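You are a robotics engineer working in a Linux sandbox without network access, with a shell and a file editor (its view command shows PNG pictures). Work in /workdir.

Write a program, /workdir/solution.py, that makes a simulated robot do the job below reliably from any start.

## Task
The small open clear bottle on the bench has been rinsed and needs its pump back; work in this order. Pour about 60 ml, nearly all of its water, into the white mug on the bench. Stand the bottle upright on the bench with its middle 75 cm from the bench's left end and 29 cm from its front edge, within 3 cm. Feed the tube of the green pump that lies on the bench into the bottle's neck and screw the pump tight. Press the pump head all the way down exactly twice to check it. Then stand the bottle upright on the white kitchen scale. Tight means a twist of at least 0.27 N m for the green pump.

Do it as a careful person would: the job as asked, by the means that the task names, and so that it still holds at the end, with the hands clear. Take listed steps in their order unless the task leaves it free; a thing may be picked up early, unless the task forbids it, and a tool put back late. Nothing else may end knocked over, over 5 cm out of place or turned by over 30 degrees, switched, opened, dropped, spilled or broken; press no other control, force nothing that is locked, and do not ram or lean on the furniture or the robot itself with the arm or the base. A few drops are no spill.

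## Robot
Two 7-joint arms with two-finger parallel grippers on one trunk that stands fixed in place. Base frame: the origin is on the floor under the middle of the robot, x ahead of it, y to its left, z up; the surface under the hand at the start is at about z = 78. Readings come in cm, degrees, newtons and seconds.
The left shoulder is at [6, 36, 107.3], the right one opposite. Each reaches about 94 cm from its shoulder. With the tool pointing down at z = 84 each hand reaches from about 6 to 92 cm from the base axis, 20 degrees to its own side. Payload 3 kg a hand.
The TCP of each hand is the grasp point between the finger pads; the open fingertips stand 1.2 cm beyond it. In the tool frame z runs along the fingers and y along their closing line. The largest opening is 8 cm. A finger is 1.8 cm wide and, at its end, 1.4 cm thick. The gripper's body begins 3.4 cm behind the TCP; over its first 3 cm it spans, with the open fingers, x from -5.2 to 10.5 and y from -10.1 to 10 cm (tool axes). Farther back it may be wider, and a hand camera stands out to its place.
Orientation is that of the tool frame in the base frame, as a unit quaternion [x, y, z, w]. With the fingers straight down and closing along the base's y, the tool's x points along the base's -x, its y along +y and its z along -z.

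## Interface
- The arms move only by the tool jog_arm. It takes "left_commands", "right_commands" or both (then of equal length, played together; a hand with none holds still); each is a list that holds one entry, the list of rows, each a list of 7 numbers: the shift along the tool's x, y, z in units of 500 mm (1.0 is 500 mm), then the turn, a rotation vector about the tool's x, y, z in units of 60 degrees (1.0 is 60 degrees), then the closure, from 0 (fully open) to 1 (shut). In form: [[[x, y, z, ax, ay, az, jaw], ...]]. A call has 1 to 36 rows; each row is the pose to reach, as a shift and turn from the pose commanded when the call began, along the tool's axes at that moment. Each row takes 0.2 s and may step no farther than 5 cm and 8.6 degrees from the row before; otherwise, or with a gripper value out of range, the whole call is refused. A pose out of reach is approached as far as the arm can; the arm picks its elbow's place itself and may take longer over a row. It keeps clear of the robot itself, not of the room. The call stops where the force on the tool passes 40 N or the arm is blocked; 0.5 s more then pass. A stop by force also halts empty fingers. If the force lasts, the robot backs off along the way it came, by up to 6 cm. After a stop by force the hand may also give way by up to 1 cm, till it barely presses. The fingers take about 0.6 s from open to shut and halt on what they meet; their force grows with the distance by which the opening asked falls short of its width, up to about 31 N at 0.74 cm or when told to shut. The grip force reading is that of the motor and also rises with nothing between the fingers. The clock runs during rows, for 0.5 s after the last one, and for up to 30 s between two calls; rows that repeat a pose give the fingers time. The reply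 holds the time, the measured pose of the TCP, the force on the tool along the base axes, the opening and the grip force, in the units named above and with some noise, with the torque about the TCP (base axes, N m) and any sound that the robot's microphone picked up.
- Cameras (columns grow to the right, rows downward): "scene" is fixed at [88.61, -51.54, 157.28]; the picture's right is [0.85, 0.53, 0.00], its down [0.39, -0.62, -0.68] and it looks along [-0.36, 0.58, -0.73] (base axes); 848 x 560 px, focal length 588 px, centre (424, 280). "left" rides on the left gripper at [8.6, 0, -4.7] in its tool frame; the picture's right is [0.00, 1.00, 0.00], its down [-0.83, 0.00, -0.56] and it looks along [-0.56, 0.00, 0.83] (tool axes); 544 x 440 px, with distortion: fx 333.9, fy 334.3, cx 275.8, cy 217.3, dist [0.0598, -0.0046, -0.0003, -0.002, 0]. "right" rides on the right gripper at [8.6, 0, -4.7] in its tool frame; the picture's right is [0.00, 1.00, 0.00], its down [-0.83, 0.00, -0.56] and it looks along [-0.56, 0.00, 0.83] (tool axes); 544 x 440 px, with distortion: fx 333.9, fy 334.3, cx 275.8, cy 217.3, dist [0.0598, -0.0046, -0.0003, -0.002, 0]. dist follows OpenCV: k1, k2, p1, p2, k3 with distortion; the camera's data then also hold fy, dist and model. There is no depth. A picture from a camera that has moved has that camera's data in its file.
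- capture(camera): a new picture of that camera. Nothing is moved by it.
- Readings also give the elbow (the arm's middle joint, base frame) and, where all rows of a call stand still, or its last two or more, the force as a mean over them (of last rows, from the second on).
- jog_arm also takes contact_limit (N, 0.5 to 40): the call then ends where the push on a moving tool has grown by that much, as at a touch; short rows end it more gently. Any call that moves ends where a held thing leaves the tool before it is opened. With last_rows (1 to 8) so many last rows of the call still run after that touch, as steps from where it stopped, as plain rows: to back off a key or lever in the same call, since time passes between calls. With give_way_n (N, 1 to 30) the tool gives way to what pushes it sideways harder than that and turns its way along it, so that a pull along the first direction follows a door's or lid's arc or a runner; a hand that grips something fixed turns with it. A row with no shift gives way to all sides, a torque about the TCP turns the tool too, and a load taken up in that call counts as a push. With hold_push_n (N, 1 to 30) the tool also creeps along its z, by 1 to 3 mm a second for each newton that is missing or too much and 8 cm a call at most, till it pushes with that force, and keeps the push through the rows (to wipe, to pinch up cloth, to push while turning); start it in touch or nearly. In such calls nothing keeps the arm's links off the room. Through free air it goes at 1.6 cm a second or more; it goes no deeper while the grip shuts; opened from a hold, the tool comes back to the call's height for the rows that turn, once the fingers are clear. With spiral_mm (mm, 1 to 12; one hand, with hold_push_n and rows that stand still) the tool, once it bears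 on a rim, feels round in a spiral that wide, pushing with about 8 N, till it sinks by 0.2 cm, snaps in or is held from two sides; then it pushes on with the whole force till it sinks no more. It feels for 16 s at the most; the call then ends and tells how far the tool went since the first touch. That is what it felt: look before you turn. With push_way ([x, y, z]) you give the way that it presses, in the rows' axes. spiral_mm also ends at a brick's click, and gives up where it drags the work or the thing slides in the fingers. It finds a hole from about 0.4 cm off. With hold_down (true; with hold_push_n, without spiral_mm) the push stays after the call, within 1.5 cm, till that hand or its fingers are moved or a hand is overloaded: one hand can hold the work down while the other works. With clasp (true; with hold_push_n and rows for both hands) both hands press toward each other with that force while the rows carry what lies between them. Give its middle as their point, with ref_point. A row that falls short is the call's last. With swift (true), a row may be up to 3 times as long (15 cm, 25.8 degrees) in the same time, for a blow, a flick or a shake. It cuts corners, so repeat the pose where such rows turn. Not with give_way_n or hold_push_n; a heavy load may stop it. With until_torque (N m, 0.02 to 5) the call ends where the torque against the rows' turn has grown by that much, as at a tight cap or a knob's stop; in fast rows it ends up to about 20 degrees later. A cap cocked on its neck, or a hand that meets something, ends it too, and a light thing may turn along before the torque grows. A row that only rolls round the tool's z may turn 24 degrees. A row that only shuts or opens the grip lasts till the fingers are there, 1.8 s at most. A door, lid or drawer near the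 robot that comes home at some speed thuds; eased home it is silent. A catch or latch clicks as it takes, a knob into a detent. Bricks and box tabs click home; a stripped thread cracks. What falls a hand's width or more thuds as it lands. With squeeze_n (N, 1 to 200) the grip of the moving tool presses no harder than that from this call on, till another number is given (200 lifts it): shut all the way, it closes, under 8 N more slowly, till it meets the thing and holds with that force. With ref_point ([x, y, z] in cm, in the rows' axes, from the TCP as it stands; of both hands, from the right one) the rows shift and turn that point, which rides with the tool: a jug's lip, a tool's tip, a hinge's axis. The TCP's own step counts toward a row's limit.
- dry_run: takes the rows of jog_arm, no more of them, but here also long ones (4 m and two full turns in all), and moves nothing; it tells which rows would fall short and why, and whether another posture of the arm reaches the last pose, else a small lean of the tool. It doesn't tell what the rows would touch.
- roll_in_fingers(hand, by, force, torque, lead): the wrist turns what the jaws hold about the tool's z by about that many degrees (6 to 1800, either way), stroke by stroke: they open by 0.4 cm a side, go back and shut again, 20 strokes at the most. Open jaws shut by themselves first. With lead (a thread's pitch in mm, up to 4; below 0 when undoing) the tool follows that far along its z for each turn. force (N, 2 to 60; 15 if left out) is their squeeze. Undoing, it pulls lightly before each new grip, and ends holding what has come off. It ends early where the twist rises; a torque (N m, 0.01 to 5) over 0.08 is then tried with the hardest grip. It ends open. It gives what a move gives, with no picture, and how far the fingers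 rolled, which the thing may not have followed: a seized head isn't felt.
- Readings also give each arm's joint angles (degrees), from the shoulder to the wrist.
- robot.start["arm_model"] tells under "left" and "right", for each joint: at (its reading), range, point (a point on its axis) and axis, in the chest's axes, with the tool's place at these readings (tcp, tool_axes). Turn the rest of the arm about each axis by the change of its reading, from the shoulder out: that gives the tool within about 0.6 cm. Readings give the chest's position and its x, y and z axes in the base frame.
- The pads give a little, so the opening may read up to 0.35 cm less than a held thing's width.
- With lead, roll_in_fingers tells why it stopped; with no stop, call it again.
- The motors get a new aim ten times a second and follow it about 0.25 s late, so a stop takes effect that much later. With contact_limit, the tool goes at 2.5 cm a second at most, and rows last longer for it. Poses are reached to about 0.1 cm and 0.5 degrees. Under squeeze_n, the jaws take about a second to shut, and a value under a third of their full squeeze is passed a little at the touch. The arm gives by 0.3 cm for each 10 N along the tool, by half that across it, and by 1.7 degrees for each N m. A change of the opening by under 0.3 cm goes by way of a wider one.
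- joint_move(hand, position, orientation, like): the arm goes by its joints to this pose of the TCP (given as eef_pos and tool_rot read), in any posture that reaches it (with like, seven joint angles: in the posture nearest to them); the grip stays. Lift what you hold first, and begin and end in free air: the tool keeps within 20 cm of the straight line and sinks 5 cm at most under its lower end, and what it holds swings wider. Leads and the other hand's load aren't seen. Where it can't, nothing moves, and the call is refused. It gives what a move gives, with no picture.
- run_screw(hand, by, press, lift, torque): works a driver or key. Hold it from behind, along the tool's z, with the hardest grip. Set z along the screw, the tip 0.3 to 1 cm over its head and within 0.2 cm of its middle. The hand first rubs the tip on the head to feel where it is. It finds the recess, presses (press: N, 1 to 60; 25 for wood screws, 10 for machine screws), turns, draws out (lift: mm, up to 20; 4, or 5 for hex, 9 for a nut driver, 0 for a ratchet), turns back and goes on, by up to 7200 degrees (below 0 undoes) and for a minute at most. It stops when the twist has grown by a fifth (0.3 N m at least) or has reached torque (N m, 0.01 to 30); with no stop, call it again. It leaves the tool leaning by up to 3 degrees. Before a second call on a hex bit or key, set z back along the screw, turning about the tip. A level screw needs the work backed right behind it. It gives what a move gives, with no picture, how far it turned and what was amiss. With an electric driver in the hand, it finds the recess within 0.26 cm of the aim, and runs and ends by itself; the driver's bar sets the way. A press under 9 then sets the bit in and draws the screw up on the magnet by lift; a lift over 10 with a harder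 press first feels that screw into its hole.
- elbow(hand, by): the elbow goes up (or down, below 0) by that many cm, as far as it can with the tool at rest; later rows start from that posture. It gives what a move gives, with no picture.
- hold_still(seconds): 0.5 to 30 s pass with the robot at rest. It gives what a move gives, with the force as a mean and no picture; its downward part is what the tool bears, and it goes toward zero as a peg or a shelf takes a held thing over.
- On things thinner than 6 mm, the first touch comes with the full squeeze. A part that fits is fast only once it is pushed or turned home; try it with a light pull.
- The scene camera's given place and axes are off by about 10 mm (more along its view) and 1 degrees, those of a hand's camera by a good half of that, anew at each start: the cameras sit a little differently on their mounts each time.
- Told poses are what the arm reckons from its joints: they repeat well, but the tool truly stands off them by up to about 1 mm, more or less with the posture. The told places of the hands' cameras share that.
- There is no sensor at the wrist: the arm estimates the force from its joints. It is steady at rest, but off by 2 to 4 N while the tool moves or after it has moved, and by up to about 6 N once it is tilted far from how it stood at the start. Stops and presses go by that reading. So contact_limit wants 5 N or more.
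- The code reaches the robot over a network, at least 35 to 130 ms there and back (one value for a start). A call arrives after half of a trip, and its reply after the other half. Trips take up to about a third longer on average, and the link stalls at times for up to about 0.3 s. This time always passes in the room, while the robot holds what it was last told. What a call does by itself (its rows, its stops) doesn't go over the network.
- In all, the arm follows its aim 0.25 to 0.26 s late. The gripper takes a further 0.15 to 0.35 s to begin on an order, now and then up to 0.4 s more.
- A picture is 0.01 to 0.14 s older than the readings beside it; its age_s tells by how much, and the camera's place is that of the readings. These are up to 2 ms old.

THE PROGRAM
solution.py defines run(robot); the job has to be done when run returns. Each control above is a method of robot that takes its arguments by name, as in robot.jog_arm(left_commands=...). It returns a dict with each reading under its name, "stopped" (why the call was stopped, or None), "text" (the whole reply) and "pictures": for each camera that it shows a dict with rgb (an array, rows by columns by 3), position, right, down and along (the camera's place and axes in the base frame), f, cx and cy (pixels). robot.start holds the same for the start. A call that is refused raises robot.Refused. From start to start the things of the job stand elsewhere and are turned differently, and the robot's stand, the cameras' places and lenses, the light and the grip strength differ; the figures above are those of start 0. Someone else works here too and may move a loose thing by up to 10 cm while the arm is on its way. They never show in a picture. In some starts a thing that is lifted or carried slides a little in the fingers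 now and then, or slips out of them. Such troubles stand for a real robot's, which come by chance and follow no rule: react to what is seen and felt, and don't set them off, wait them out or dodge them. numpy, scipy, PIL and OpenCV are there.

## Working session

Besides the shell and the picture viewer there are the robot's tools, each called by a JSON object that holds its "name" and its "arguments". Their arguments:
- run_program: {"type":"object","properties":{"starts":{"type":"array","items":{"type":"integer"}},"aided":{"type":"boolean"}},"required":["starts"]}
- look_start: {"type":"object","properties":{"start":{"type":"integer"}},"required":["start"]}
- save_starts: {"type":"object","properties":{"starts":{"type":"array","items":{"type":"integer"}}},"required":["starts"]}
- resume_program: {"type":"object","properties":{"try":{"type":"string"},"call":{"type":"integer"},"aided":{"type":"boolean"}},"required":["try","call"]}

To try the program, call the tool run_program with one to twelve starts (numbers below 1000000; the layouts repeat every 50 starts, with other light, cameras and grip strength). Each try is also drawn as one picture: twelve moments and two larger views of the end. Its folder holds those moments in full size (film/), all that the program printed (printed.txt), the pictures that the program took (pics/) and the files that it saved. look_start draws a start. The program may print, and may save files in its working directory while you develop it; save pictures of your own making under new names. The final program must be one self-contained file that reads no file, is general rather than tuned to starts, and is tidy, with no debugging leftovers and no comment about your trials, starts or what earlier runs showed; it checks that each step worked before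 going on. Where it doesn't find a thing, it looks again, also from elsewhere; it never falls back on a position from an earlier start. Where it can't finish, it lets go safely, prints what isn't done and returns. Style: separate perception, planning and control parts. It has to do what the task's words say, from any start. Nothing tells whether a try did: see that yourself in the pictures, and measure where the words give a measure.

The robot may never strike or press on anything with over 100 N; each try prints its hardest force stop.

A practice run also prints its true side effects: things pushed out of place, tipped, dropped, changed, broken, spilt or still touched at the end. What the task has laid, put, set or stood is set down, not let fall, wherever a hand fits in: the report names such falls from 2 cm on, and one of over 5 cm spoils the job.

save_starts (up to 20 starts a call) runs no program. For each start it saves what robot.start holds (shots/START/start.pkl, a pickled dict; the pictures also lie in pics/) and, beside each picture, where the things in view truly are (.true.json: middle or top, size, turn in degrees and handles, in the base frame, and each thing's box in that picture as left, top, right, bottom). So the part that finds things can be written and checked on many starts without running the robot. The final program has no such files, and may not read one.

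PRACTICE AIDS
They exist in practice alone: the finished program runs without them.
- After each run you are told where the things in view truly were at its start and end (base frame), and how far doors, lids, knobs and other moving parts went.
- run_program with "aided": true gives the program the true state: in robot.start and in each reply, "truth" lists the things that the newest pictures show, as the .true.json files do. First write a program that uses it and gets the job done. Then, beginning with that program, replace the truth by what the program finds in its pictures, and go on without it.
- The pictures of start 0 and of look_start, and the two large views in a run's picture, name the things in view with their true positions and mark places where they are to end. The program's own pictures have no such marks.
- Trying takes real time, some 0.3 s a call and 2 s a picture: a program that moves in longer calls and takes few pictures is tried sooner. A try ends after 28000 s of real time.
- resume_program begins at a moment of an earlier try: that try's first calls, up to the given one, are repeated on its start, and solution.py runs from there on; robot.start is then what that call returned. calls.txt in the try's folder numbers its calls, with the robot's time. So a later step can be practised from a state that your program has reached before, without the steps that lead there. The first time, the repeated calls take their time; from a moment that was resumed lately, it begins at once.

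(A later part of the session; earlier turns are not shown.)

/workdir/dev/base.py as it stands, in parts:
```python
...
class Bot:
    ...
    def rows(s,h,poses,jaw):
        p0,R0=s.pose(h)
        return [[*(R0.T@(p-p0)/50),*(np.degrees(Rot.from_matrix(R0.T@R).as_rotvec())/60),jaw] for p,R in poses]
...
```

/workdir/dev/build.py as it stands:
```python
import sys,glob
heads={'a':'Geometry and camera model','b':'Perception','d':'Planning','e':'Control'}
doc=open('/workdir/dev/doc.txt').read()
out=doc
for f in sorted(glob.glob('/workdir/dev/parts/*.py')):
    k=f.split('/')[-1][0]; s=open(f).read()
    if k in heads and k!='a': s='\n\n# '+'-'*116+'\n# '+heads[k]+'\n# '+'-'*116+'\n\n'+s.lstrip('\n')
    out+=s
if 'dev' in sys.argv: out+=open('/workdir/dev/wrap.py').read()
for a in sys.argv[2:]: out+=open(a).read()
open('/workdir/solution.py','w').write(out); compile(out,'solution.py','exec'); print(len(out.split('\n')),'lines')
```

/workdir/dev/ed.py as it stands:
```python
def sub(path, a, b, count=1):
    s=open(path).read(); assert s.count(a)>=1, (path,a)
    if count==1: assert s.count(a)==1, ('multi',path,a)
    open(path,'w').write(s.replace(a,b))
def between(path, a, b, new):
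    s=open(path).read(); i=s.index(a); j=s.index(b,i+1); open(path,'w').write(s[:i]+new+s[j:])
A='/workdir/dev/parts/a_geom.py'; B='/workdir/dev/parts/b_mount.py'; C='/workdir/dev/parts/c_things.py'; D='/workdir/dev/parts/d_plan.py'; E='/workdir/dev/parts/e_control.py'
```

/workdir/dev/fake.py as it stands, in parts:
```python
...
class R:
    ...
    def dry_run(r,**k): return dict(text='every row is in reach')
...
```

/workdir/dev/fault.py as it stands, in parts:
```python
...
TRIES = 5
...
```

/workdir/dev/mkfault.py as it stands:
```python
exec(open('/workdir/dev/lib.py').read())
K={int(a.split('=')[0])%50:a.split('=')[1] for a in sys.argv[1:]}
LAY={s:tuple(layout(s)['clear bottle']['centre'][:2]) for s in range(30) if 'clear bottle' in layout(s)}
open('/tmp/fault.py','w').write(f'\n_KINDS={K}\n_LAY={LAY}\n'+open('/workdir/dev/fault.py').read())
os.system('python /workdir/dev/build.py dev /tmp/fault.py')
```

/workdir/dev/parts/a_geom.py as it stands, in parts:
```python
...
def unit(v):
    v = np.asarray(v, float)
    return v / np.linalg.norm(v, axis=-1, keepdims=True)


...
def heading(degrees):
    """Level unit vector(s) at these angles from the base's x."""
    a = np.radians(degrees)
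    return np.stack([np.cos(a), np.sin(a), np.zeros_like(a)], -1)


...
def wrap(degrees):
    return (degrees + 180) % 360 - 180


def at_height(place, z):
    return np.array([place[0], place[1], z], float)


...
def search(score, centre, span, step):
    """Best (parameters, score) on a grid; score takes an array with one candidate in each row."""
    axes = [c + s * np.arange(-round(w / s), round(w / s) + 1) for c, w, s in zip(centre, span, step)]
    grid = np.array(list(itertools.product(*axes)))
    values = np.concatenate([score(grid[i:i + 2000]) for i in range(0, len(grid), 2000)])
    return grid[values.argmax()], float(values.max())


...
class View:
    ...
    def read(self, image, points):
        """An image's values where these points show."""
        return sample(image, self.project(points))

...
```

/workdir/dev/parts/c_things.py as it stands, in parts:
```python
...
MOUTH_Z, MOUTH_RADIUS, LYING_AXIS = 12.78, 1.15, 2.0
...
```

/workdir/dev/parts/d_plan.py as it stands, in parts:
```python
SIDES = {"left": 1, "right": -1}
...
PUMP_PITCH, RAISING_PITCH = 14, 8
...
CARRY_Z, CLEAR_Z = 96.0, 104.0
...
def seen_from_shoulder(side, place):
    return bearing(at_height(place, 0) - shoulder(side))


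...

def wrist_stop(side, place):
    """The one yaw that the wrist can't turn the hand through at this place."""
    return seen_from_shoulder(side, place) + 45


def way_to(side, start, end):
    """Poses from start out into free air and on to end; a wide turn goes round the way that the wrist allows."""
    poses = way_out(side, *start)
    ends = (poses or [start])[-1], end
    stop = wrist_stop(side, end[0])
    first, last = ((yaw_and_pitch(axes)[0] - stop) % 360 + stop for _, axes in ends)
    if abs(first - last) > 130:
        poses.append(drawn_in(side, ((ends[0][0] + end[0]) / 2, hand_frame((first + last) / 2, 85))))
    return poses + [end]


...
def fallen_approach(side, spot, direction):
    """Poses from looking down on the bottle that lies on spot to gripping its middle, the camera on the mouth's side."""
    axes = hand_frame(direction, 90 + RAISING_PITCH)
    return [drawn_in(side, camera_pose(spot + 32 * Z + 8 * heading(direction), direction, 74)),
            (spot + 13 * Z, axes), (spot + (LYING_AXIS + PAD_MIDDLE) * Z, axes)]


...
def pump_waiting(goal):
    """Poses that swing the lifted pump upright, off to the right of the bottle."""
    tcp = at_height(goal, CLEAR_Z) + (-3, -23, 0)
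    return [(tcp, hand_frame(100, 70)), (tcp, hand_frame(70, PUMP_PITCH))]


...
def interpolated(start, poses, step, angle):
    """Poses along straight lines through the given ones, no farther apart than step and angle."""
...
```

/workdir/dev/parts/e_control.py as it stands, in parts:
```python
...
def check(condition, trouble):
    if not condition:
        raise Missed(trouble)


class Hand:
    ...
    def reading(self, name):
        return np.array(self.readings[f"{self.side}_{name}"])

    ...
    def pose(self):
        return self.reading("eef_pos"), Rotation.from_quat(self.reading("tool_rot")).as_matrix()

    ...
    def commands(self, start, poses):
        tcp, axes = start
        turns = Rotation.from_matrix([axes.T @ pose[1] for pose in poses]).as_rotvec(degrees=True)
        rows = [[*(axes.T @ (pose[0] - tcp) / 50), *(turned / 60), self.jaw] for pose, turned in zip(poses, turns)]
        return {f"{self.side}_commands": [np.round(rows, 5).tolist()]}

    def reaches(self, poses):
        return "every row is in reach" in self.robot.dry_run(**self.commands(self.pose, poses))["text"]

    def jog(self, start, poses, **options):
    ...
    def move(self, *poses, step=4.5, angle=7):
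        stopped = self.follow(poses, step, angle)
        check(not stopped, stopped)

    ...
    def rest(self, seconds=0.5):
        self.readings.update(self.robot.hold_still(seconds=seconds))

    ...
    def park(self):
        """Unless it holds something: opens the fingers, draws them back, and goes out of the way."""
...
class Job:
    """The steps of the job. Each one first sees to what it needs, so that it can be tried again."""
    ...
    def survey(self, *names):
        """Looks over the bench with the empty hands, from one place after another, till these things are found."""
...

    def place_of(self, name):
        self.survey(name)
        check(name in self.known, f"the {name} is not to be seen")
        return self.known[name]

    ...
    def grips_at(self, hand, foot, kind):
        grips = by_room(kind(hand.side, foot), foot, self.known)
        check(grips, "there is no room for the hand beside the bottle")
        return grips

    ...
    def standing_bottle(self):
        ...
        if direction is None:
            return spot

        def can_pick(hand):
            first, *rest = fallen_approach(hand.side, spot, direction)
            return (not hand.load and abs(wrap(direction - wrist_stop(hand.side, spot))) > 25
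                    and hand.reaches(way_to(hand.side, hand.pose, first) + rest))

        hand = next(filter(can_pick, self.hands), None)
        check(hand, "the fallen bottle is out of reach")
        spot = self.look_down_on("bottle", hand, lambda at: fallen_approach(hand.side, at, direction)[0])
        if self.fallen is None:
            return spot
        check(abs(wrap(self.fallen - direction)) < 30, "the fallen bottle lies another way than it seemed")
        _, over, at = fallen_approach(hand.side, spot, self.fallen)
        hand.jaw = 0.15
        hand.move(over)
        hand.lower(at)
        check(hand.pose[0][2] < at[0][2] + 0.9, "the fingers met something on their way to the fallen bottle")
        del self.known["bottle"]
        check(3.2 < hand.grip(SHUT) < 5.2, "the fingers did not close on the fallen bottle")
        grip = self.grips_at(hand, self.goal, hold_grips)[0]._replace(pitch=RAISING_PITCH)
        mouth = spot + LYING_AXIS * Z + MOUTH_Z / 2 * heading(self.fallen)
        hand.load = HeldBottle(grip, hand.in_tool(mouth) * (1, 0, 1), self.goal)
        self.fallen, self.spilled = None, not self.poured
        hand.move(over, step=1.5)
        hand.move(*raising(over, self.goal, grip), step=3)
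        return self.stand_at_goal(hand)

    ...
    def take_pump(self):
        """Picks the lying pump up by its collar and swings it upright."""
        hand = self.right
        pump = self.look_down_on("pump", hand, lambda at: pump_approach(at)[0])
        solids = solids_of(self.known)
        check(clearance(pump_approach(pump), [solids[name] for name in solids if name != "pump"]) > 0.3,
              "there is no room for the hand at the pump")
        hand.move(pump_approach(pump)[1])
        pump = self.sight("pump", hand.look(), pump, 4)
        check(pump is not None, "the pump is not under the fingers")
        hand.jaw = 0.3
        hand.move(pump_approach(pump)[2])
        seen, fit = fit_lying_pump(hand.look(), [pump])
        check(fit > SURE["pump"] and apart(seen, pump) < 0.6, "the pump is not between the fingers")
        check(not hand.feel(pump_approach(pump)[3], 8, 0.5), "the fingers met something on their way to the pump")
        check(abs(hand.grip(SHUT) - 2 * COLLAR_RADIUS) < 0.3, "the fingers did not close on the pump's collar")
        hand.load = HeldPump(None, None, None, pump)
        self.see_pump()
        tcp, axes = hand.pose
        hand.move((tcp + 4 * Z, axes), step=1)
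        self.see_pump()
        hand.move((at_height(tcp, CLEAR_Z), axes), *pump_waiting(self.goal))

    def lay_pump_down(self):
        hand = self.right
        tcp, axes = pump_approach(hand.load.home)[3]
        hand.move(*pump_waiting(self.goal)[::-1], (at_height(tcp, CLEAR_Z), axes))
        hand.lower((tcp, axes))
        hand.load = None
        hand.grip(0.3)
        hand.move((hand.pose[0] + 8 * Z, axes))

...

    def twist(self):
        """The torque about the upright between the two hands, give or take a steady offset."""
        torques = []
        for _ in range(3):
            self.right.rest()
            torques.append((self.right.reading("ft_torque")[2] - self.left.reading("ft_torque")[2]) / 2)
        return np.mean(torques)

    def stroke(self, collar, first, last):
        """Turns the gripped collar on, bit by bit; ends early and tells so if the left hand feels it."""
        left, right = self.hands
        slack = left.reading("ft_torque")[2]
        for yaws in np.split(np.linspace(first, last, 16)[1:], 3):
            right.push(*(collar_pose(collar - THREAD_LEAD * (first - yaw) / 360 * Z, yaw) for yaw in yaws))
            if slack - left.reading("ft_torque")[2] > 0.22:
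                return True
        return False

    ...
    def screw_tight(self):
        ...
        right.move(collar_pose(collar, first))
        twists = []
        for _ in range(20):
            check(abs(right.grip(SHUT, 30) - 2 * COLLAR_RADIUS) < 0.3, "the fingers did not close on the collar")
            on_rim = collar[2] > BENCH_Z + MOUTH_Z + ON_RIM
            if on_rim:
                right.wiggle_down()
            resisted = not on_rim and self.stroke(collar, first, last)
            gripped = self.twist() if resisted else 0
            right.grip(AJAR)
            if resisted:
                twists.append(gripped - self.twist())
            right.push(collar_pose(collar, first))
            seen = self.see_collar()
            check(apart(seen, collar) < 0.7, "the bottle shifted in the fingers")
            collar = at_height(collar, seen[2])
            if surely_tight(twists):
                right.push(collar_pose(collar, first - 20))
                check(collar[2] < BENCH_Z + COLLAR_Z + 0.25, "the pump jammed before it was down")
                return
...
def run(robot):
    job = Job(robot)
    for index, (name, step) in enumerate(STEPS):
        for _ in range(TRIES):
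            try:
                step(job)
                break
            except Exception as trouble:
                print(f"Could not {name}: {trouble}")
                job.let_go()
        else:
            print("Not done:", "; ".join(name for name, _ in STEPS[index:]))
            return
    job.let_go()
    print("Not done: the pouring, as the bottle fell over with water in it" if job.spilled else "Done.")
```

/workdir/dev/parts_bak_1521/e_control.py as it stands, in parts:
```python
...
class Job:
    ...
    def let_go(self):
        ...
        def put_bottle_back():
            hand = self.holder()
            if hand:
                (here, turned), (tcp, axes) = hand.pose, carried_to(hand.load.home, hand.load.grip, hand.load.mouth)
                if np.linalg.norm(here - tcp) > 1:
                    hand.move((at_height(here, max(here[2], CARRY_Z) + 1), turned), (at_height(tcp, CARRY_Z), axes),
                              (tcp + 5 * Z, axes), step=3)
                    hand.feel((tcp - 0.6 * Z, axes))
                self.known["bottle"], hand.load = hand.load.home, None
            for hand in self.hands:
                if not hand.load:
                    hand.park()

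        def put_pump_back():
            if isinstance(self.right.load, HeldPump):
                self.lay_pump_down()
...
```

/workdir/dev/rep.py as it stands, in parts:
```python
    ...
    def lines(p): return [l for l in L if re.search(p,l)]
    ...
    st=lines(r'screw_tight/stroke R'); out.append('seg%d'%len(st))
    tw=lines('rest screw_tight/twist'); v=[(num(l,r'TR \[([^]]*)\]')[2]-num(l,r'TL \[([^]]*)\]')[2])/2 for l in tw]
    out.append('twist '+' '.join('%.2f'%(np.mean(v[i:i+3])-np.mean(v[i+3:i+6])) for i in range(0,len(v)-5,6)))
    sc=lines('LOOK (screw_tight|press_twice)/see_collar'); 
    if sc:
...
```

```bash
cd /workdir && cat > /tmp/t2.py <<'E'
import sys,glob,re
import numpy as np
np.set_printoptions(precision=2,suppress=True,linewidth=200)
def num(l,p): 
    m=re.search(p,l); return m and [float(x) for x in m.group(1).replace(',',' ').split()]
A=[]
for d in sorted(sum((glob.glob(f'/workdir/runs/{a}*') for a in sys.argv[1:]),[])):
    L=open(d+'/log.txt').read().split('\n'); prev=None; cum=0; tw=[]; rows=[]; pb=None
    for l in L:
        if 'take_bottle L 1 {' in l: lf=num(l,r'op (\S+ \S+)')
        if 'rest screw_tight/twist' in l: tw.append((num(l,r'TR \[([^]]*)\]')[2]-num(l,r'TL \[([^]]*)\]')[2])/2)
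        if 'screw_tight/stroke R' in l: t=num(l,r"'Tz', ([^)]*)\)"); end=(t[1]-t[0])/2; ff=num(l,r'op (\S+ \S+)'); pos=num(l,r'R \d+ +\[([^]]*)\]'); yaw=num(l,r' y(\S+) p')[0]
        if re.search('LOOK screw_tight/see_collar',l) and 'P[' in l and 'B[' in l:
            by=num(l,r'B\[[^]]*\] y(\S+)')[0]; rel=num(l,r'P\[[^]]*\] y(\S+)')[0]-by; P=num(l,r'P\[([^]]*)\]')
            dd=-((rel-prev+180)%360-180) if prev is not None else 0
            if len(tw)==6 and abs(dd)<=2:
                s=np.mean(tw[3:]); dv=np.array(P[:2])-pos[:2]; h=np.array([np.cos(np.radians(yaw)),np.sin(np.radians(yaw))])
                rows.append([ff[1],end-s,*(np.array(tw[:3])-s),by-pb,dv@h,pos[2]-P[2]-4.9-0.2])
            prev=rel; pb=by; tw=[]
    if rows: r=np.array(rows); print(d[-3:],len(r),'Lgrip',lf,'Rforce end t1 t2 t3 dyawB depth dz',r.mean(0)); A+=rows
print(np.mean(A,0))
E
python /tmp/t2.py 014 016 017 018
```

```text
t59 1 Lgrip [3.77, 25.9] Rforce end t1 t2 t3 dyawB depth dz [25.9   0.31  0.39  0.57  0.44  0.    0.42  0.24]
t73 1 Lgrip [4.66, 29.7] Rforce end t1 t2 t3 dyawB depth dz [31.6   0.44  0.45  0.45  0.42 -1.    0.29  0.38]
113 3 Lgrip [4.2, 34.6] Rforce end t1 t2 t3 dyawB depth dz [28.87  0.39  0.31  0.23  0.26 -9.    0.41  0.08]
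126 2 Lgrip [4.07, 21.6] Rforce end t1 t2 t3 dyawB depth dz [ 22.25   0.35   0.26   0.26   0.3  -10.     0.41  -0.02]
129 1 Lgrip [4.78, 43.1] Rforce end t1 t2 t3 dyawB depth dz [24.8   0.38  0.13  0.35  0.14  0.    0.15  0.09]
151 2 Lgrip [4.12, 24.5] Rforce end t1 t2 t3 dyawB depth dz [24.95  0.4   0.31  0.27  0.19  0.    0.39  0.06]
152 4 Lgrip [4.49, 32.9] Rforce end t1 t2 t3 dyawB depth dz [29.65  0.44  0.37  0.25  0.34 -9.5   0.37  0.17]
155 14 Lgrip [4.2, 41.2] Rforce end t1 t2 t3 dyawB depth dz [24.84  0.39  0.36  0.25  0.19 -0.14  0.17  0.17]
157 1 Lgrip [3.85, 40.6] Rforce end t1 t2 t3 dyawB depth dz [20.9   0.4   0.57  0.51  0.14  0.    0.4   0.14]
160 2 Lgrip [3.76, 21.2] Rforce end t1 t2 t3 dyawB depth dz [20.8   0.48  0.39  0.55  0.29 -1.    0.31  0.15]
[25.55  0.4   0.35  0.3   0.24 -2.9   0.27  0.15]
```

```bash
cd /workdir && cat > /tmp/t3.py <<'E'
import sys,glob,re
import numpy as np
np.set_printoptions(precision=2,suppress=True,linewidth=200)
def num(l,p): 
    m=re.search(p,l); return m and [float(x) for x in m.group(1).replace(',',' ').split()]
A=[]
for d in sorted(sum((glob.glob(f'/workdir/runs/{a}*') for a in sys.argv[1:]),[])):
    L=open(d+'/log.txt').read().split('\n'); prev=None; cum=0; tw=[]; rows=[]
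    for l in L:
        if 'rest screw_tight/twist' in l: tw.append((num(l,r'TR \[([^]]*)\]')[2]-num(l,r'TL \[([^]]*)\]')[2])/2)
        if 'screw_tight/stroke R' in l: t=num(l,r"'Tz', ([^)]*)\)"); end=(t[1]-t[0])/2
        if re.search('LOOK screw_tight/see_collar',l) and 'P[' in l and 'B[' in l:
            rel=num(l,r'P\[[^]]*\] y(\S+)')[0]-num(l,r'B\[[^]]*\] y(\S+)')[0]
            cum+=-((rel-prev+180)%360-180) if prev is not None else 0
            if len(tw)==6: s=np.mean(tw[3:]); rows.append([cum,end-s,*(np.array(tw[:3])-s)])
            prev=rel; tw=[]
    if rows: r=np.array(rows); r[:,0]-=cum; A+=list(r)
A=np.array(A)
for lo,hi in ((-600,-30),(-30,-14),(-14,-8),(-8,-3),(-3,5)):
    r=A[(A[:,0]>=lo)&(A[:,0]<hi)]; e=r[:,1:3].mean(1); print(lo,hi,len(r),r[:,1:].mean(0),r[:,1:].std(0),'first two',np.percentile(e,[0,10,50,90,100]))
E
python /tmp/t3.py 014 016 017 018
```

```text
-600 -30 23 [0.06 0.03 0.02 0.03] [0.07 0.07 0.07 0.07] first two [-0.08 -0.02  0.04  0.12  0.19]
-30 -14 9 [0.24 0.21 0.21 0.03] [0.08 0.07 0.11 0.09] first two [0.1  0.13 0.22 0.32 0.32]
-14 -8 11 [0.31 0.23 0.21 0.09] [0.08 0.13 0.09 0.1 ] first two [0.16 0.17 0.25 0.4  0.4 ]
-8 -3 11 [0.4  0.28 0.21 0.19] [0.05 0.15 0.13 0.16] first two [0.22 0.25 0.34 0.46 0.49]
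-3 5 66 [0.44 0.4  0.37 0.32] [0.1  0.15 0.17 0.18] first two [0.19 0.25 0.42 0.55 0.74]
```

```bash
cd /workdir && cat > /tmp/e6.py <<'E'
exec(open('/workdir/dev/ed.py').read())
between(E,'    def twist(self):','    def stroke(','''    def twist(self):
        """The torque about the upright between the two hands as last read, give or take a steady offset."""
        return (self.right.reading("ft_torque")[2] - self.left.reading("ft_torque")[2]) / 2

    def slack_twist(self):
        twists = []
        for _ in range(3):
            self.right.rest()
            twists.append(self.twist())
        return np.mean(twists)

''')
sub(E,"            gripped = self.twist() if resisted else 0\n","            gripped = self.twist()\n")
sub(E,"twists.append(gripped - self.twist())","twists.append(gripped - self.slack_twist())")
sub(E,'''        turns = Rotation.from_matrix([axes.T @ pose[1] for pose in poses]).as_rotvec(degrees=True)
        rows =''','''        turns = unwound(Rotation.from_matrix([axes.T @ pose[1] for pose in poses]).as_rotvec(degrees=True))
        rows =''')
sub(E,'''        return "every row is in reach" in self.robot.dry_run(**self.commands(self.pose, poses))["text"]
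''','''        rows = interpolated(self.pose, poses, 40, 40)
        return "every row is in reach" in self.robot.dry_run(**self.commands(self.pose, rows))["text"]
''')
open(D,'a').write('''

def unwound(turns):
    """Rotation vectors (degrees) that go on past half a turn instead of jumping to the other side."""
    turns = list(turns)
    for i in range(1, len(turns)):
        if np.linalg.norm(turns[i] - turns[i - 1]) > 180:
            turns[i] = turns[i] - 360 * unit(turns[i])
    return turns
''')
sub(E,'''        hand = next(filter(can_pick, self.hands), None)
        check(hand, "the fallen bottle is out of reach")
''','''        for hand in self.hands:
            hand.park()
        hand = next(filter(can_pick, self.hands), None)
        check(hand, "the fallen bottle is out of reach")
        grip = self.grips_at(hand, self.goal, hold_grips if hand is self.left else pour_grips)[0]
''')
sub(E,'''        grip = self.grips_at(hand, self.goal, hold_grips)[0]._replace(pitch=RAISING_PITCH)
        mouth = spot + LYING_AXIS * Z + MOUTH_Z / 2 * heading(self.fallen)
''','''        grip = grip._replace(pitch=RAISING_PITCH)
        mouth = spot + LYING_AXIS * Z + MOUTH_Z / 2 * heading(self.fallen)
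''')
E
python /tmp/e6.py; cat > /tmp/t166.py <<'E'
def run(robot):
    job = Job(robot)
    for h in job.hands: h.park()
    for side,h in (('right',job.right),('left',job.left)):
      for spot in ((70,3.3,78),(76.4,5.8,78),(60,-10,78)):
        out=[]
        for direction in range(0,360,15):
            first,*rest=fallen_approach(side,np.array(spot,float),direction)
            poses=way_to(side,h.pose,first)+rest
            rows=interpolated(h.pose,poses,40,40)
            t=robot.dry_run(**h.commands(h.pose,rows))['text']
            if 'every row' not in t: out.append('%d:%s'%(direction,t[t.index('(')+1:][:34].split(':')[1]))
        print(side,spot,'stop %d'%wrist_stop(side,spot),out)
E
python dev/build.py nodev /tmp/t166.py
```

```text
1670 lines
```

{"name": "run_program", "arguments": {"starts": [166], "aided": true}}

```text
start 166: the program ran to its end; ended at 22 s after 146 calls; force stops 0; side effects: none; picture: runs/019_start166/film.png
truly, at the start (base frame, cm): clear bottle middle [58.8, 9.4, 84.4], turned 130.0 degrees; mug middle [74.6, -11.8, 82.7], turned -9.0 degrees; bench top [83.0, -5.0, 78.0], turned -90.0 degrees; green pump head middle [51.0, -14.5, 79.2], slid to -0.0 (shut 0.0, open 1.1); kitchen scale pan top [74.8, 23.0, 79.8], turned -90.0 degrees; kitchen scale tare button middle [64.4, 17.5, 79.9], slid to -0.0 (shut 0.0, open 0.2); green pump middle [59.5, -15.0, 79.4], turned -90.0 degrees; kitchen scale middle [73.0, 23.0, 78.9], turned -90.0 degrees
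truly, at the end (base frame, cm): clear bottle middle [58.8, 9.4, 84.4], turned 130.0 degrees; mug middle [74.6, -11.8, 82.7], turned -9.0 degrees; bench top [83.0, -5.0, 78.0], turned -90.0 degrees; green pump head middle [51.0, -14.5, 79.2], slid to -0.0 (shut 0.0, open 1.1); kitchen scale pan top [74.8, 23.0, 79.8], turned -90.0 degrees
truly, parts that move: green pump head slides from 0 (shut) to 11 (open) mm: -0 at the start, -0 to -0 on the way, -0 at the end; kitchen scale tare button slides from 0 (shut) to 2 (open) mm: -0 at the start, -0 to -0 on the way, -0 at the end
right (70, 3.3, 78) stop 76 []
right (76.4, 5.8, 78) stop 75 ['0: the arm is stretched; short', '15: the arm is stretched; short', '30: the arm is stretched; short', '45: the arm is stretched; short', '60: the arm is stretched; short', '75: joint 7 at its end (1 is at', '90: joint 7 at its end (1 is at', '105: the arm is stretched; short', '120: the arm is stretched; short', '135: the arm is stretched; short', '285: the arm is stretched; short', '300: the arm is stretched; short', '315: the arm is stretched; short', '330: the arm is stretched; short', '345: the arm is stretched; short']
right (60, -10, 78) stop 70 []
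left (70, 3.3, 78) stop 17 ['0: joint 7 at its end (1 is at', '15: joint 7 at its end (1 is at', '300: joint 7 at its end (1 is at', '315: joint 7 at its end (1 is at', '330: joint 7 at its end (1 is at', '345: joint 7 at its end (1 is at']
left (76.4, 5.8, 78) stop 21 ['0: joint 7 at its end (1 is at', '15: joint 7 at its end (1 is at', '300: joint 7 at its end (1 is at', '315: joint 7 at its end (1 is at', '330: joint 7 at its end (1 is at', '345: joint 7 at its end (1 is at']
left (60, -10, 78) stop 4 ['0: joint 7 at its end (1 is at', '300: joint 7 at its end (1 is at', '315: joint 7 at its end (1 is at', '330: joint 7 at its end (1 is at', '345: joint 7 at its end (1 is at']
```

```bash
cd /workdir && cat > /tmp/e7.py <<'E'
exec(open('/workdir/dev/ed.py').read())
between(D,'def wrist_stop(','def way_to(','')
sub(D,"    stop = wrist_stop(side, end[0])\n","    stop = seen_from_shoulder(side, end[0]) - 30 * SIDES[side]\n")
sub(E,'''            return (not hand.load and abs(wrap(direction - wrist_stop(hand.side, spot))) > 25
                    and hand.reaches(way_to(hand.side, hand.pose, first) + rest))
''','''            return not hand.load and hand.reaches(way_to(hand.side, hand.pose, first) + rest)
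''')
E
python /tmp/e7.py; sed -i "s/'stop %d'%wrist_stop(side,spot),//; s/((70,3.3,78),(76.4,5.8,78),(60,-10,78))/((70,3.3,78),(76.4,5.8,78),(60,-10,78),(76,-20,78),(82,0,78))/; s/\[:34\].split(':')\[1\])/[:34].split(':')[1][:8])/" /tmp/t166.py; python dev/build.py nodev /tmp/t166.py
```

```text
1664 lines
```

{"name": "run_program", "arguments": {"starts": [166], "aided": true}}

```text
start 166: the program ran to its end; ended at 34 s after 242 calls; force stops 0; side effects: none; picture: runs/020_start166/film.png
truly, at the start (base frame, cm): clear bottle middle [58.8, 9.4, 84.4], turned 130.0 degrees; mug middle [74.6, -11.8, 82.7], turned -9.0 degrees; bench top [83.0, -5.0, 78.0], turned -90.0 degrees; green pump head middle [51.0, -14.5, 79.2], slid to -0.0 (shut 0.0, open 1.1); kitchen scale pan top [74.8, 23.0, 79.8], turned -90.0 degrees; kitchen scale tare button middle [64.4, 17.5, 79.9], slid to -0.0 (shut 0.0, open 0.2); green pump middle [59.5, -15.0, 79.4], turned -90.0 degrees; kitchen scale middle [73.0, 23.0, 78.9], turned -90.0 degrees
truly, at the end (base frame, cm): clear bottle middle [58.8, 9.4, 84.4], turned 130.0 degrees; mug middle [74.6, -11.8, 82.7], turned -9.0 degrees; bench top [83.0, -5.0, 78.0], turned -90.0 degrees; green pump head middle [51.0, -14.5, 79.2], slid to -0.0 (shut 0.0, open 1.1); kitchen scale pan top [74.8, 23.0, 79.8], turned -90.0 degrees
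truly, parts that move: green pump head slides from 0 (shut) to 11 (open) mm: -0 at the start, -0 to -0 on the way, -0 at the end; kitchen scale tare button slides from 0 (shut) to 2 (open) mm: -0 at the start, -0 to -0 on the way, -0 at the end
right (70, 3.3, 78) []
right (76.4, 5.8, 78) ['0: the arm', '15: the arm', '30: the arm', '45: the arm', '60: the arm', '75: joint 7', '90: joint 7', '105: the arm', '120: the arm', '135: the arm', '285: the arm', '300: the arm', '315: the arm', '330: the arm', '345: the arm']
right (60, -10, 78) []
right (76, -20, 78) ['45: joint 7']
right (82, 0, 78) ['0: the arm', '15: the arm', '30: the arm', '45: the arm', '60: joint 7', '75: joint 7', '90: the arm', '105: the arm', '120: the arm', '135: the arm', '150: the arm', '165: the arm', '180: the arm', '195: the arm', '210: the arm', '225: the arm', '240: the arm', '255: the arm', '270: the arm', '285: the arm', '300: the arm', '315: the arm', '330: the arm', '345: the arm']
left (70, 3.3, 78) ['300: joint 7']
left (76.4, 5.8, 78) ['300: joint 7']
left (60, -10, 78) []
left (76, -20, 78) ['0: the arm', '15: the arm', '30: the arm', '45: the arm', '60: the arm', '75: the arm', '90: the arm', '105: the arm', '120: the arm', '135: the arm', '150: the arm', '165: the arm', '180: the arm', '195: the arm', '210: the arm', '225: the arm', '240: the arm', '255: the arm', '270: joint 7', '285: joint 7', '300: the arm', '315: the arm', '330: the arm', '345: the arm']
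left (82, 0, 78) ['0: the arm', '15: the arm', '30: the arm', '45: the arm', '60: the arm', '75: the arm', '90: the arm', '105: the arm', '120: the arm', '135: the arm', '150: the arm', '165: the arm', '180: the arm', '195: the arm', '210: the arm', '225: the arm', '240: the arm', '255: the arm', '270: the arm', '285: joint 7', '300: joint 7', '315: the arm', '330: the arm', '345: the arm']
```

```bash
cd /workdir && cat > /tmp/e8.py <<'E'
exec(open('/workdir/dev/ed.py').read())
sub(E,'''        hand.move((at_height(tcp, CLEAR_Z), axes), *pump_waiting(self.goal))
''','''        hanging, upright = pump_waiting(self.goal)
        hand.move(*way_to(hand.side, hand.pose, hanging), upright)
''')
sub(E,'''        hand.move(*pump_waiting(self.goal)[::-1], (at_height(tcp, CLEAR_Z), axes))
''','''        hanging, upright = pump_waiting(self.goal)
        hand.move(upright, hanging, *way_to(hand.side, hanging, (at_height(tcp, CLEAR_Z), axes)))
''')
sub(E,'''    def place_of(self, name):''','''    def look_again(self):
        """Finds anew what stands about, since any of it may have been moved."""
        names = [name for name in self.known if name != "bottle"]
        for name in names:
            del self.known[name]
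        self.survey(*names)

    def place_of(self, name):''')
sub(E,'''        for _ in range(TRIES):
            try:
                step(job)
''','''        for attempt in range(TRIES):
            try:
                if attempt and job.known:
                    job.look_again()
                step(job)
''')
E
python /tmp/e8.py; python dev/fake.py 0 | tail -3; sed -i "s#'rest screw_tight/twist'#'rest screw_tight/slack_twist'#" dev/rep.py; python - <<'E'
import re
s=open('/workdir/dev/rep.py').read()
a=s.index("    tw=lines("); b=s.index("    sc=lines(")
s=s[:a]+'''    v=[]; sl=[]
    for l in L:
        if 'screw_tight/stroke R' in l: t=num(l,r"'Tz', ([^)]*)\\)"); end=(t[1]-t[0])/2
        if 'rest screw_tight/slack_twist' in l:
            sl.append((num(l,r'TR \\[([^]]*)\\]')[2]-num(l,r'TL \\[([^]]*)\\]')[2])/2)
            if len(sl)==3: v.append(end-np.mean(sl)); sl=[]
    out.append('twist '+' '.join('%.2f'%x for x in v))
'''+s[b:]
s=s.replace("""out.append('press '+' '.join('%.2f/%.0f%s'%(num(l,r'R \\d+ +\\[([^]]*)\\]')[2],num(l,r'F \\[([^]]*)\\]')[2],'*' if 'heard' in l else '') for l in pr))""","""out.append('press '+''.join('*' if 'heard' in l else '.' for l in pr)+(' maxF%.0f'%max(num(l,r'F \\[([^]]*)\\]')[2] for l in pr) if pr else ''))""")
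open('/workdir/dev/rep.py','w').write(s)
E
python dev/mkfault.py 203=moved 205=movedlate 209=emptyhigh 210=capped 216=empty 213=pumphigh 211=cappedscale 206=empty 219=pumphigh 222=emptyhigh
```

```text
Done.
254.9000000000001 118 47 0.5585393905639648
1789 lines
```

{"name": "run_program", "arguments": {"starts": [203,205,209,210,216,213,211,206,219,222], "aided": true}}

```text
start 203: the program ran to its end; ended at 407 s after 291 calls; force stops 0; side effects: none; picture: runs/021_start203/film.png
truly, at the start (base frame, cm): clear bottle middle [62.1, 11.9, 84.4], turned 76.0 degrees; mug middle [89.9, -3.0, 82.7], turned -106.0 degrees; bench top [93.0, -5.0, 78.0], turned -90.0 degrees; green pump head middle [61.0, -14.5, 79.2], slid to -0.0 (shut 0.0, open 1.1); kitchen scale pan top [84.8, 23.0, 79.8], turned -90.0 degrees; green pump middle [69.5, -15.0, 79.4], turned -90.0 degrees
truly, at the end (base frame, cm): clear bottle middle [84.8, 22.9, 86.2], turned 101.0 degrees; mug middle [89.9, -3.0, 82.7], turned -106.0 degrees; bench top [93.0, -5.0, 78.0], turned -90.0 degrees; green pump head middle [84.5, 22.5, 95.4], slid to -0.0 (shut 0.0, open 1.1); kitchen scale pan top [84.8, 23.0, 79.8], turned -90.0 degrees
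truly, parts that move: green pump head slides from 0 (shut) to 11 (open) mm: -0 at the start, -0 to 11 on the way, -0 at the end; kitchen scale tare button slides from 0 (shut) to 2 (open) mm: -0 at the start, -0 to -0 on the way, -0 at the end
fault moved
Done.
t 406.5 calls 291 looks 60

start 205: the program ran to its end; ended at 550 s after 370 calls; force stops 0; side effects: none; picture: runs/021_start205/film.png
truly, at the start (base frame, cm): clear bottle middle [60.8, 11.3, 84.4], turned 2.0 degrees; mug middle [82.7, 3.3, 82.7], turned -134.0 degrees; bench top [93.0, -5.0, 78.0], turned -90.0 degrees; green pump head middle [61.0, -14.5, 79.2], slid to -0.0 (shut 0.0, open 1.1); kitchen scale pan top [84.8, 23.0, 79.8], turned -90.0 degrees; green pump middle [69.5, -15.0, 79.4], turned -90.0 degrees; kitchen scale tare button middle [74.4, 17.5, 79.9], slid to -0.0 (shut 0.0, open 0.2); kitchen scale middle [83.0, 23.0, 78.9], turned -90.0 degrees
truly, at the end (base frame, cm): clear bottle middle [84.9, 23.8, 86.2], turned -29.0 degrees; mug middle [82.7, 3.3, 82.7], turned -134.0 degrees; bench top [93.0, -5.0, 78.0], turned -90.0 degrees; green pump head middle [84.5, 23.6, 95.4], slid to -0.0 (shut 0.0, open 1.1); kitchen scale pan top [84.8, 23.0, 79.8], turned -90.0 degrees
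truly, parts that move: green pump head slides from 0 (shut) to 11 (open) mm: -0 at the start, -0 to 11 on the way, -0 at the end; kitchen scale tare button slides from 0 (shut) to 2 (open) mm: -0 at the start, -0 to -0 on the way, -0 at the end
fault movedlate
Could not pour the water into the mug: the bottle is not in front of the fingers
Could not feed the pump's tube into the neck: the pump is not under the fingers
Could not feed the pump's tube into the neck: the bottle is not in front of the fingers
Done.
t 550.5 calls 370 looks 74

start 209: the program ran to its end; ended at 487 s after 314 calls; force stops 0; side effects: none; picture: runs/021_start209/film.png
truly, at the start (base frame, cm): clear bottle middle [67.6, 13.7, 84.4], turned -61.0 degrees; mug middle [87.6, -3.4, 82.7], turned 148.0 degrees; bench top [93.0, 0.0, 78.0], turned -90.0 degrees; green pump head middle [61.0, -9.5, 79.2], slid to -0.0 (shut 0.0, open 1.1); kitchen scale pan top [84.8, 28.0, 79.8], turned -90.0 degrees; green pump middle [69.5, -10.0, 79.4], turned -90.0 degrees
truly, at the end (base frame, cm): clear bottle middle [83.8, 27.5, 86.2], turned 27.0 degrees; mug middle [87.6, -3.4, 82.7], turned 148.0 degrees; green pump head middle [83.4, 27.2, 95.4], slid to -0.0 (shut 0.0, open 1.1); kitchen scale pan top [84.8, 28.0, 79.8], turned -90.0 degrees
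truly, parts that move: green pump head slides from 0 (shut) to 11 (open) mm: -0 at the start, -0 to 11 on the way, -0 at the end; kitchen scale tare button slides from 0 (shut) to 2 (open) mm: -0 at the start, -0 to -0 on the way, -0 at the end
fault emptyhigh
Could not stand the bottle on its place: what the right hand held has slipped
Done.
t 487.0 calls 314 looks 65

start 210: the program ran to its end; ended at 454 s after 309 calls; force stops 0; side effects: bottle tipped; bottle was dropped, not set down; clear bottle was let fall 13 cm into its place; picture: runs/021_start210/film.png
truly, at the start (base frame, cm): clear bottle middle [66.9, 16.9, 84.4], turned -65.0 degrees; mug middle [82.5, -21.5, 82.7], turned -114.0 degrees; bench top [93.0, 0.0, 78.0], turned -90.0 degrees; green pump head middle [61.0, -9.5, 79.2], slid to -0.0 (shut 0.0, open 1.1); kitchen scale pan top [84.8, 28.0, 79.8], turned -90.0 degrees; green pump middle [69.5, -10.0, 79.4], turned -90.0 degrees
truly, at the end (base frame, cm): clear bottle middle [82.7, 11.2, 79.9], turned -97.0 degrees; mug middle [82.5, -21.5, 82.7], turned -114.0 degrees; bench top [93.0, 0.0, 78.0], turned -90.0 degrees; green pump head middle [91.8, 9.8, 80.3], slid to -0.0 (shut 0.0, open 1.1); kitchen scale pan top [84.8, 28.0, 79.8], turned -90.0 degrees
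truly, parts that move: green pump head slides from 0 (shut) to 11 (open) mm: -0 at the start, -0 to 11 on the way, -0 at the end; kitchen scale tare button slides from 0 (shut) to 2 (open) mm: -0 at the start, -0 to -0 on the way, -0 at the end; kettle lid turns from 0 (shut) to 82 (open) degrees: -0 at the start, -0 to -0 on the way, -0 at the end; kettle switch turns from 0 (shut) to 14 (open) degrees: 0 at the start, 0 to 0 on the way, 0 at the end
fault capped
Could not stand the bottle on the scale: what the left hand held has slipped
Could not stand the bottle on the scale: the fallen bottle is out of reach
Could not stand the bottle on the scale: the fallen bottle is out of reach
Could not stand the bottle on the scale: the fallen bottle is out of reach
Could not stand the bottle on the scale: the fallen bottle is out of reach
Not done: stand the bottle on the scale
t 453.9 calls 309 looks 57

start 216: the program ran to its end; ended at 215 s after 118 calls; force stops 0; side effects: bottle tipped; bottle was dropped, not set down; clear bottle was let fall 15 cm into its place; picture: runs/021_start216/film.png
truly, at the start (base frame, cm): clear bottle middle [58.8, 9.4, 84.4], turned 130.0 degrees; mug middle [74.6, -11.8, 82.7], turned -9.0 degrees; bench top [83.0, -5.0, 78.0], turned -90.0 degrees; green pump head middle [51.0, -14.5, 79.2], slid to -0.0 (shut 0.0, open 1.1); kitchen scale pan top [74.8, 23.0, 79.8], turned -90.0 degrees; kitchen scale tare button middle [64.4, 17.5, 79.9], slid to -0.0 (shut 0.0, open 0.2); kitchen scale middle [73.0, 23.0, 78.9], turned -90.0 degrees; refill bottle cap middle [101.0, 28.0, 95.0], turned -82.0 degrees; green pump middle [59.5, -15.0, 79.4], turned -90.0 degrees; refill bottle cap middle [102.0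, 14.0, 95.0], turned -100.0 degrees
truly, at the end (base frame, cm): clear bottle middle [74.1, -2.5, 79.9], turned 63.0 degrees; mug middle [74.0, -13.2, 82.7], turned -1.0 degrees; bench top [83.0, -5.0, 78.0], turned -90.0 degrees; green pump head middle [51.0, -14.5, 79.2], slid to -0.0 (shut 0.0, open 1.1); kitchen scale pan top [74.8, 23.0, 79.8], turned -90.0 degrees
truly, parts that move: green pump head slides from 0 (shut) to 11 (open) mm: -0 at the start, -0 to -0 on the way, -0 at the end; kitchen scale tare button slides from 0 (shut) to 2 (open) mm: -0 at the start, -0 to -0 on the way, -0 at the end
fault empty
Could not stand the bottle on its place: what the right hand held has slipped
Could not stand the bottle on its place: the fingers met something on their way to the fallen bottle
Could not stand the bottle on its place: the fingers met something on their way to the fallen bottle
Could not stand the bottle on its place: the fingers met something on their way to the fallen bottle
Could not stand the bottle on its place: the fingers met something on their way to the fallen bottle
Not done: stand the bottle on its place; feed the pump's tube into the neck; screw the pump tight; press the pump twice; stand the bottle on the scale
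t 214.8 calls 118 looks 20

start 213: the program ran to its end; ended at 432 s after 295 calls; force stops 0; side effects: none; picture: runs/021_start213/film.png
truly, at the start (base frame, cm): clear bottle middle [61.8, 17.3, 84.4], turned 14.0 degrees; mug middle [85.0, -7.1, 82.7], turned -39.0 degrees; bench top [88.0, 0.0, 78.0], turned -90.0 degrees; green pump head middle [56.0, -9.5, 79.2], slid to -0.0 (shut 0.0, open 1.1); kitchen scale pan top [79.8, 28.0, 79.8], turned -90.0 degrees; green pump middle [64.5, -10.0, 79.4], turned -90.0 degrees; kitchen scale tare button middle [69.4, 22.5, 79.9], slid to -0.0 (shut 0.0, open 0.2)
truly, at the end (base frame, cm): clear bottle middle [79.5, 27.8, 86.2], turned -16.0 degrees; mug middle [85.0, -7.1, 82.7], turned -39.0 degrees; bench top [88.0, 0.0, 78.0], turned -90.0 degrees; green pump head middle [79.2, 27.4, 95.4], slid to -0.0 (shut 0.0, open 1.1); kitchen scale pan top [79.8, 28.0, 79.8], turned -90.0 degrees
truly, parts that move: green pump head slides from 0 (shut) to 11 (open) mm: -0 at the start, -0 to 11 on the way, -0 at the end; kitchen scale tare button slides from 0 (shut) to 2 (open) mm: -0 at the start, -0 to -0 on the way, -0 at the end; kettle lid turns from 0 (shut) to 82 (open) degrees: -0 at the start, -0 to -0 on the way, -0 at the end; kettle switch turns from 0 (shut) to 14 (open) degrees: 0 at the start, 0 to 0 on the way, 0 at the end
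fault pumphigh
Could not feed the pump's tube into the neck: what the right hand held has slipped
Done.
t 432.4 calls 295 looks 64

start 211: the program ran to its end; ended at 475 s after 327 calls; force stops 0; side effects: none; picture: runs/021_start211/film.png
truly, at the start (base frame, cm): clear bottle middle [63.7, 5.5, 84.4], turned -131.0 degrees; mug middle [84.9, -13.4, 82.7], turned 169.0 degrees; bench top [93.0, -10.0, 78.0], turned -90.0 degrees; green pump head middle [61.0, -19.5, 79.2], slid to -0.0 (shut 0.0, open 1.1); kitchen scale pan top [84.8, 18.0, 79.8], turned -90.0 degrees; green pump middle [69.5, -20.0, 79.4], turned -90.0 degrees; kitchen scale tare button middle [74.4, 12.5, 79.9], slid to -0.0 (shut 0.0, open 0.2); kitchen scale middle [83.0, 18.0, 78.9], turned -90.0 degrees
truly, at the end (base frame, cm): clear bottle middle [84.9, 18.2, 86.2], turned 30.0 degrees; mug middle [84.9, -13.4, 82.7], turned 169.0 degrees; bench top [93.0, -10.0, 78.0], turned -90.0 degrees; green pump head middle [85.2, 18.6, 95.4], slid to -0.0 (shut 0.0, open 1.1); kitchen scale pan top [84.8, 18.0, 79.8], turned -90.0 degrees
truly, parts that move: green pump head slides from 0 (shut) to 11 (open) mm: -0 at the start, -0 to 11 on the way, -0 at the end; kitchen scale tare button slides from 0 (shut) to 2 (open) mm: -0 at the start, -0 to -0 on the way, -0 at the end
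fault cappedscale
Could not stand the bottle on the scale: what the left hand held has slipped
Done.
t 475.0 calls 327 looks 66

start 206: the program ran to its end; ended at 435 s after 291 calls; force stops 0; side effects: none; picture: runs/021_start206/film.png
truly, at the start (base frame, cm): clear bottle middle [52.4, 12.4, 84.4], turned -113.0 degrees; mug middle [79.9, -3.2, 82.7], turned 83.0 degrees; bench top [83.0, -5.0, 78.0], turned -90.0 degrees; green pump head middle [51.0, -14.5, 79.2], slid to -0.0 (shut 0.0, open 1.1); kitchen scale pan top [74.8, 23.0, 79.8], turned -90.0 degrees; kitchen scale tare button middle [64.4, 17.5, 79.9], slid to -0.0 (shut 0.0, open 0.2); kitchen scale middle [73.0, 23.0, 78.9], turned -90.0 degrees; lid middle [102.0, -29.0, 99.0], turned -85.0 degrees; green pump middle [59.5, -15.0, 79.4], turned -90.0 degrees; small funnel middle [83.0, -24.0, 81.6], turned -90.0 degrees
truly, at the end (base frame, cm): clear bottle middle [75.2, 22.7, 86.2], turned -154.0 degrees; mug middle [79.9, -3.2, 82.7], turned 83.0 degrees; bench top [83.0, -5.0, 78.0], turned -90.0 degrees; green pump head middle [74.9, 22.2, 95.4], slid to -0.0 (shut 0.0, open 1.1); kitchen scale pan top [74.8, 23.0, 79.8], turned -90.0 degrees
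truly, parts that move: green pump head slides from 0 (shut) to 11 (open) mm: -0 at the start, -0 to 11 on the way, -0 at the end; kitchen scale tare button slides from 0 (shut) to 2 (open) mm: -0 at the start, -0 to -0 on the way, -0 at the end
fault empty
Could not stand the bottle on its place: what the right hand held has slipped
Done.
t 434.9 calls 291 looks 62

start 219: the program ran to its end; ended at 437 s after 303 calls; force stops 0; side effects: none; picture: runs/021_start219/film.png
truly, at the start (base frame, cm): clear bottle middle [57.7, 7.3, 84.4], turned -12.0 degrees; mug middle [89.7, -6.2, 82.7], turned 30.0 degrees; bench top [88.0, -10.0, 78.0], turned -90.0 degrees; green pump head middle [56.0, -19.5, 79.2], slid to -0.0 (shut 0.0, open 1.1); kitchen scale pan top [79.8, 18.0, 79.8], turned -90.0 degrees; green pump middle [64.5, -20.0, 79.4], turned -90.0 degrees; kitchen scale tare button middle [69.4, 12.5, 79.9], slid to -0.0 (shut 0.0, open 0.2); kitchen scale middle [78.0, 18.0, 78.9], turned -90.0 degrees
truly, at the end (base frame, cm): clear bottle middle [77.8, 17.9, 86.2], turned -15.0 degrees; mug middle [89.7, -6.2, 82.7], turned 30.0 degrees; bench top [88.0, -10.0, 78.0], turned -90.0 degrees; green pump head middle [77.6, 17.4, 95.4], slid to -0.0 (shut 0.0, open 1.1); kitchen scale pan top [79.8, 18.0, 79.8], turned -90.0 degrees
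truly, parts that move: green pump head slides from 0 (shut) to 11 (open) mm: -0 at the start, -0 to -0 on the way, -0 at the end; kitchen scale tare button slides from 0 (shut) to 2 (open) mm: -0 at the start, -0 to -0 on the way, -0 at the end; kettle switch turns from 0 (shut) to 14 (open) degrees: 0 at the start, 0 to 0 on the way, 0 at the end
fault pumphigh
Could not feed the pump's tube into the neck: what the right hand held has slipped
Could not feed the pump's tube into the neck: the fingers met something on their way to the pump
Done.
t 436.9 calls 303 looks 65

start 222: the program ran to its end; ended at 527 s after 357 calls; force stops 0; side effects: none; picture: runs/021_start222/film.png
truly, at the start (base frame, cm): clear bottle middle [60.1, 9.5, 84.4], turned -23.0 degrees; mug middle [89.6, -6.2, 82.7], turned 78.0 degrees; bench top [93.0, -5.0, 78.0], turned -90.0 degrees; green pump head middle [61.0, -14.5, 79.2], slid to -0.0 (shut 0.0, open 1.1); kitchen scale pan top [84.8, 23.0, 79.8], turned -90.0 degrees; kitchen scale tare button middle [74.4, 17.5, 79.9], slid to -0.0 (shut 0.0, open 0.2); green pump middle [69.5, -15.0, 79.4], turned -90.0 degrees; kitchen scale middle [83.0, 23.0, 78.9], turned -90.0 degrees
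truly, at the end (base frame, cm): clear bottle middle [84.5, 23.5, 86.2], turned 75.0 degrees; mug middle [89.6, -6.2, 82.7], turned 78.0 degrees; bench top [93.0, -5.0, 78.0], turned -90.0 degrees; green pump head middle [84.2, 23.1, 95.4], slid to -0.0 (shut 0.0, open 1.1); kitchen scale pan top [84.8, 23.0, 79.8], turned -90.0 degrees
truly, parts that move: green pump head slides from 0 (shut) to 11 (open) mm: -0 at the start, -0 to 11 on the way, -0 at the end; kitchen scale tare button slides from 0 (shut) to 2 (open) mm: -0 at the start, -0 to -0 on the way, -0 at the end; kettle lid turns from 0 (shut) to 82 (open) degrees: -0 at the start, -0 to -0 on the way, -0 at the end; kettle switch turns from 0 (shut) to 14 (open) degrees: 0 at the start, 0 to 0 on the way, 0 at the end
fault emptyhigh
Could not stand the bottle on its place: what the right hand held has slipped
Could not stand the bottle on its place: the bottle's neck is not to be seen in the fingers
While letting go: what the left hand held has slipped
Done.
t 526.9 calls 357 looks 75
```

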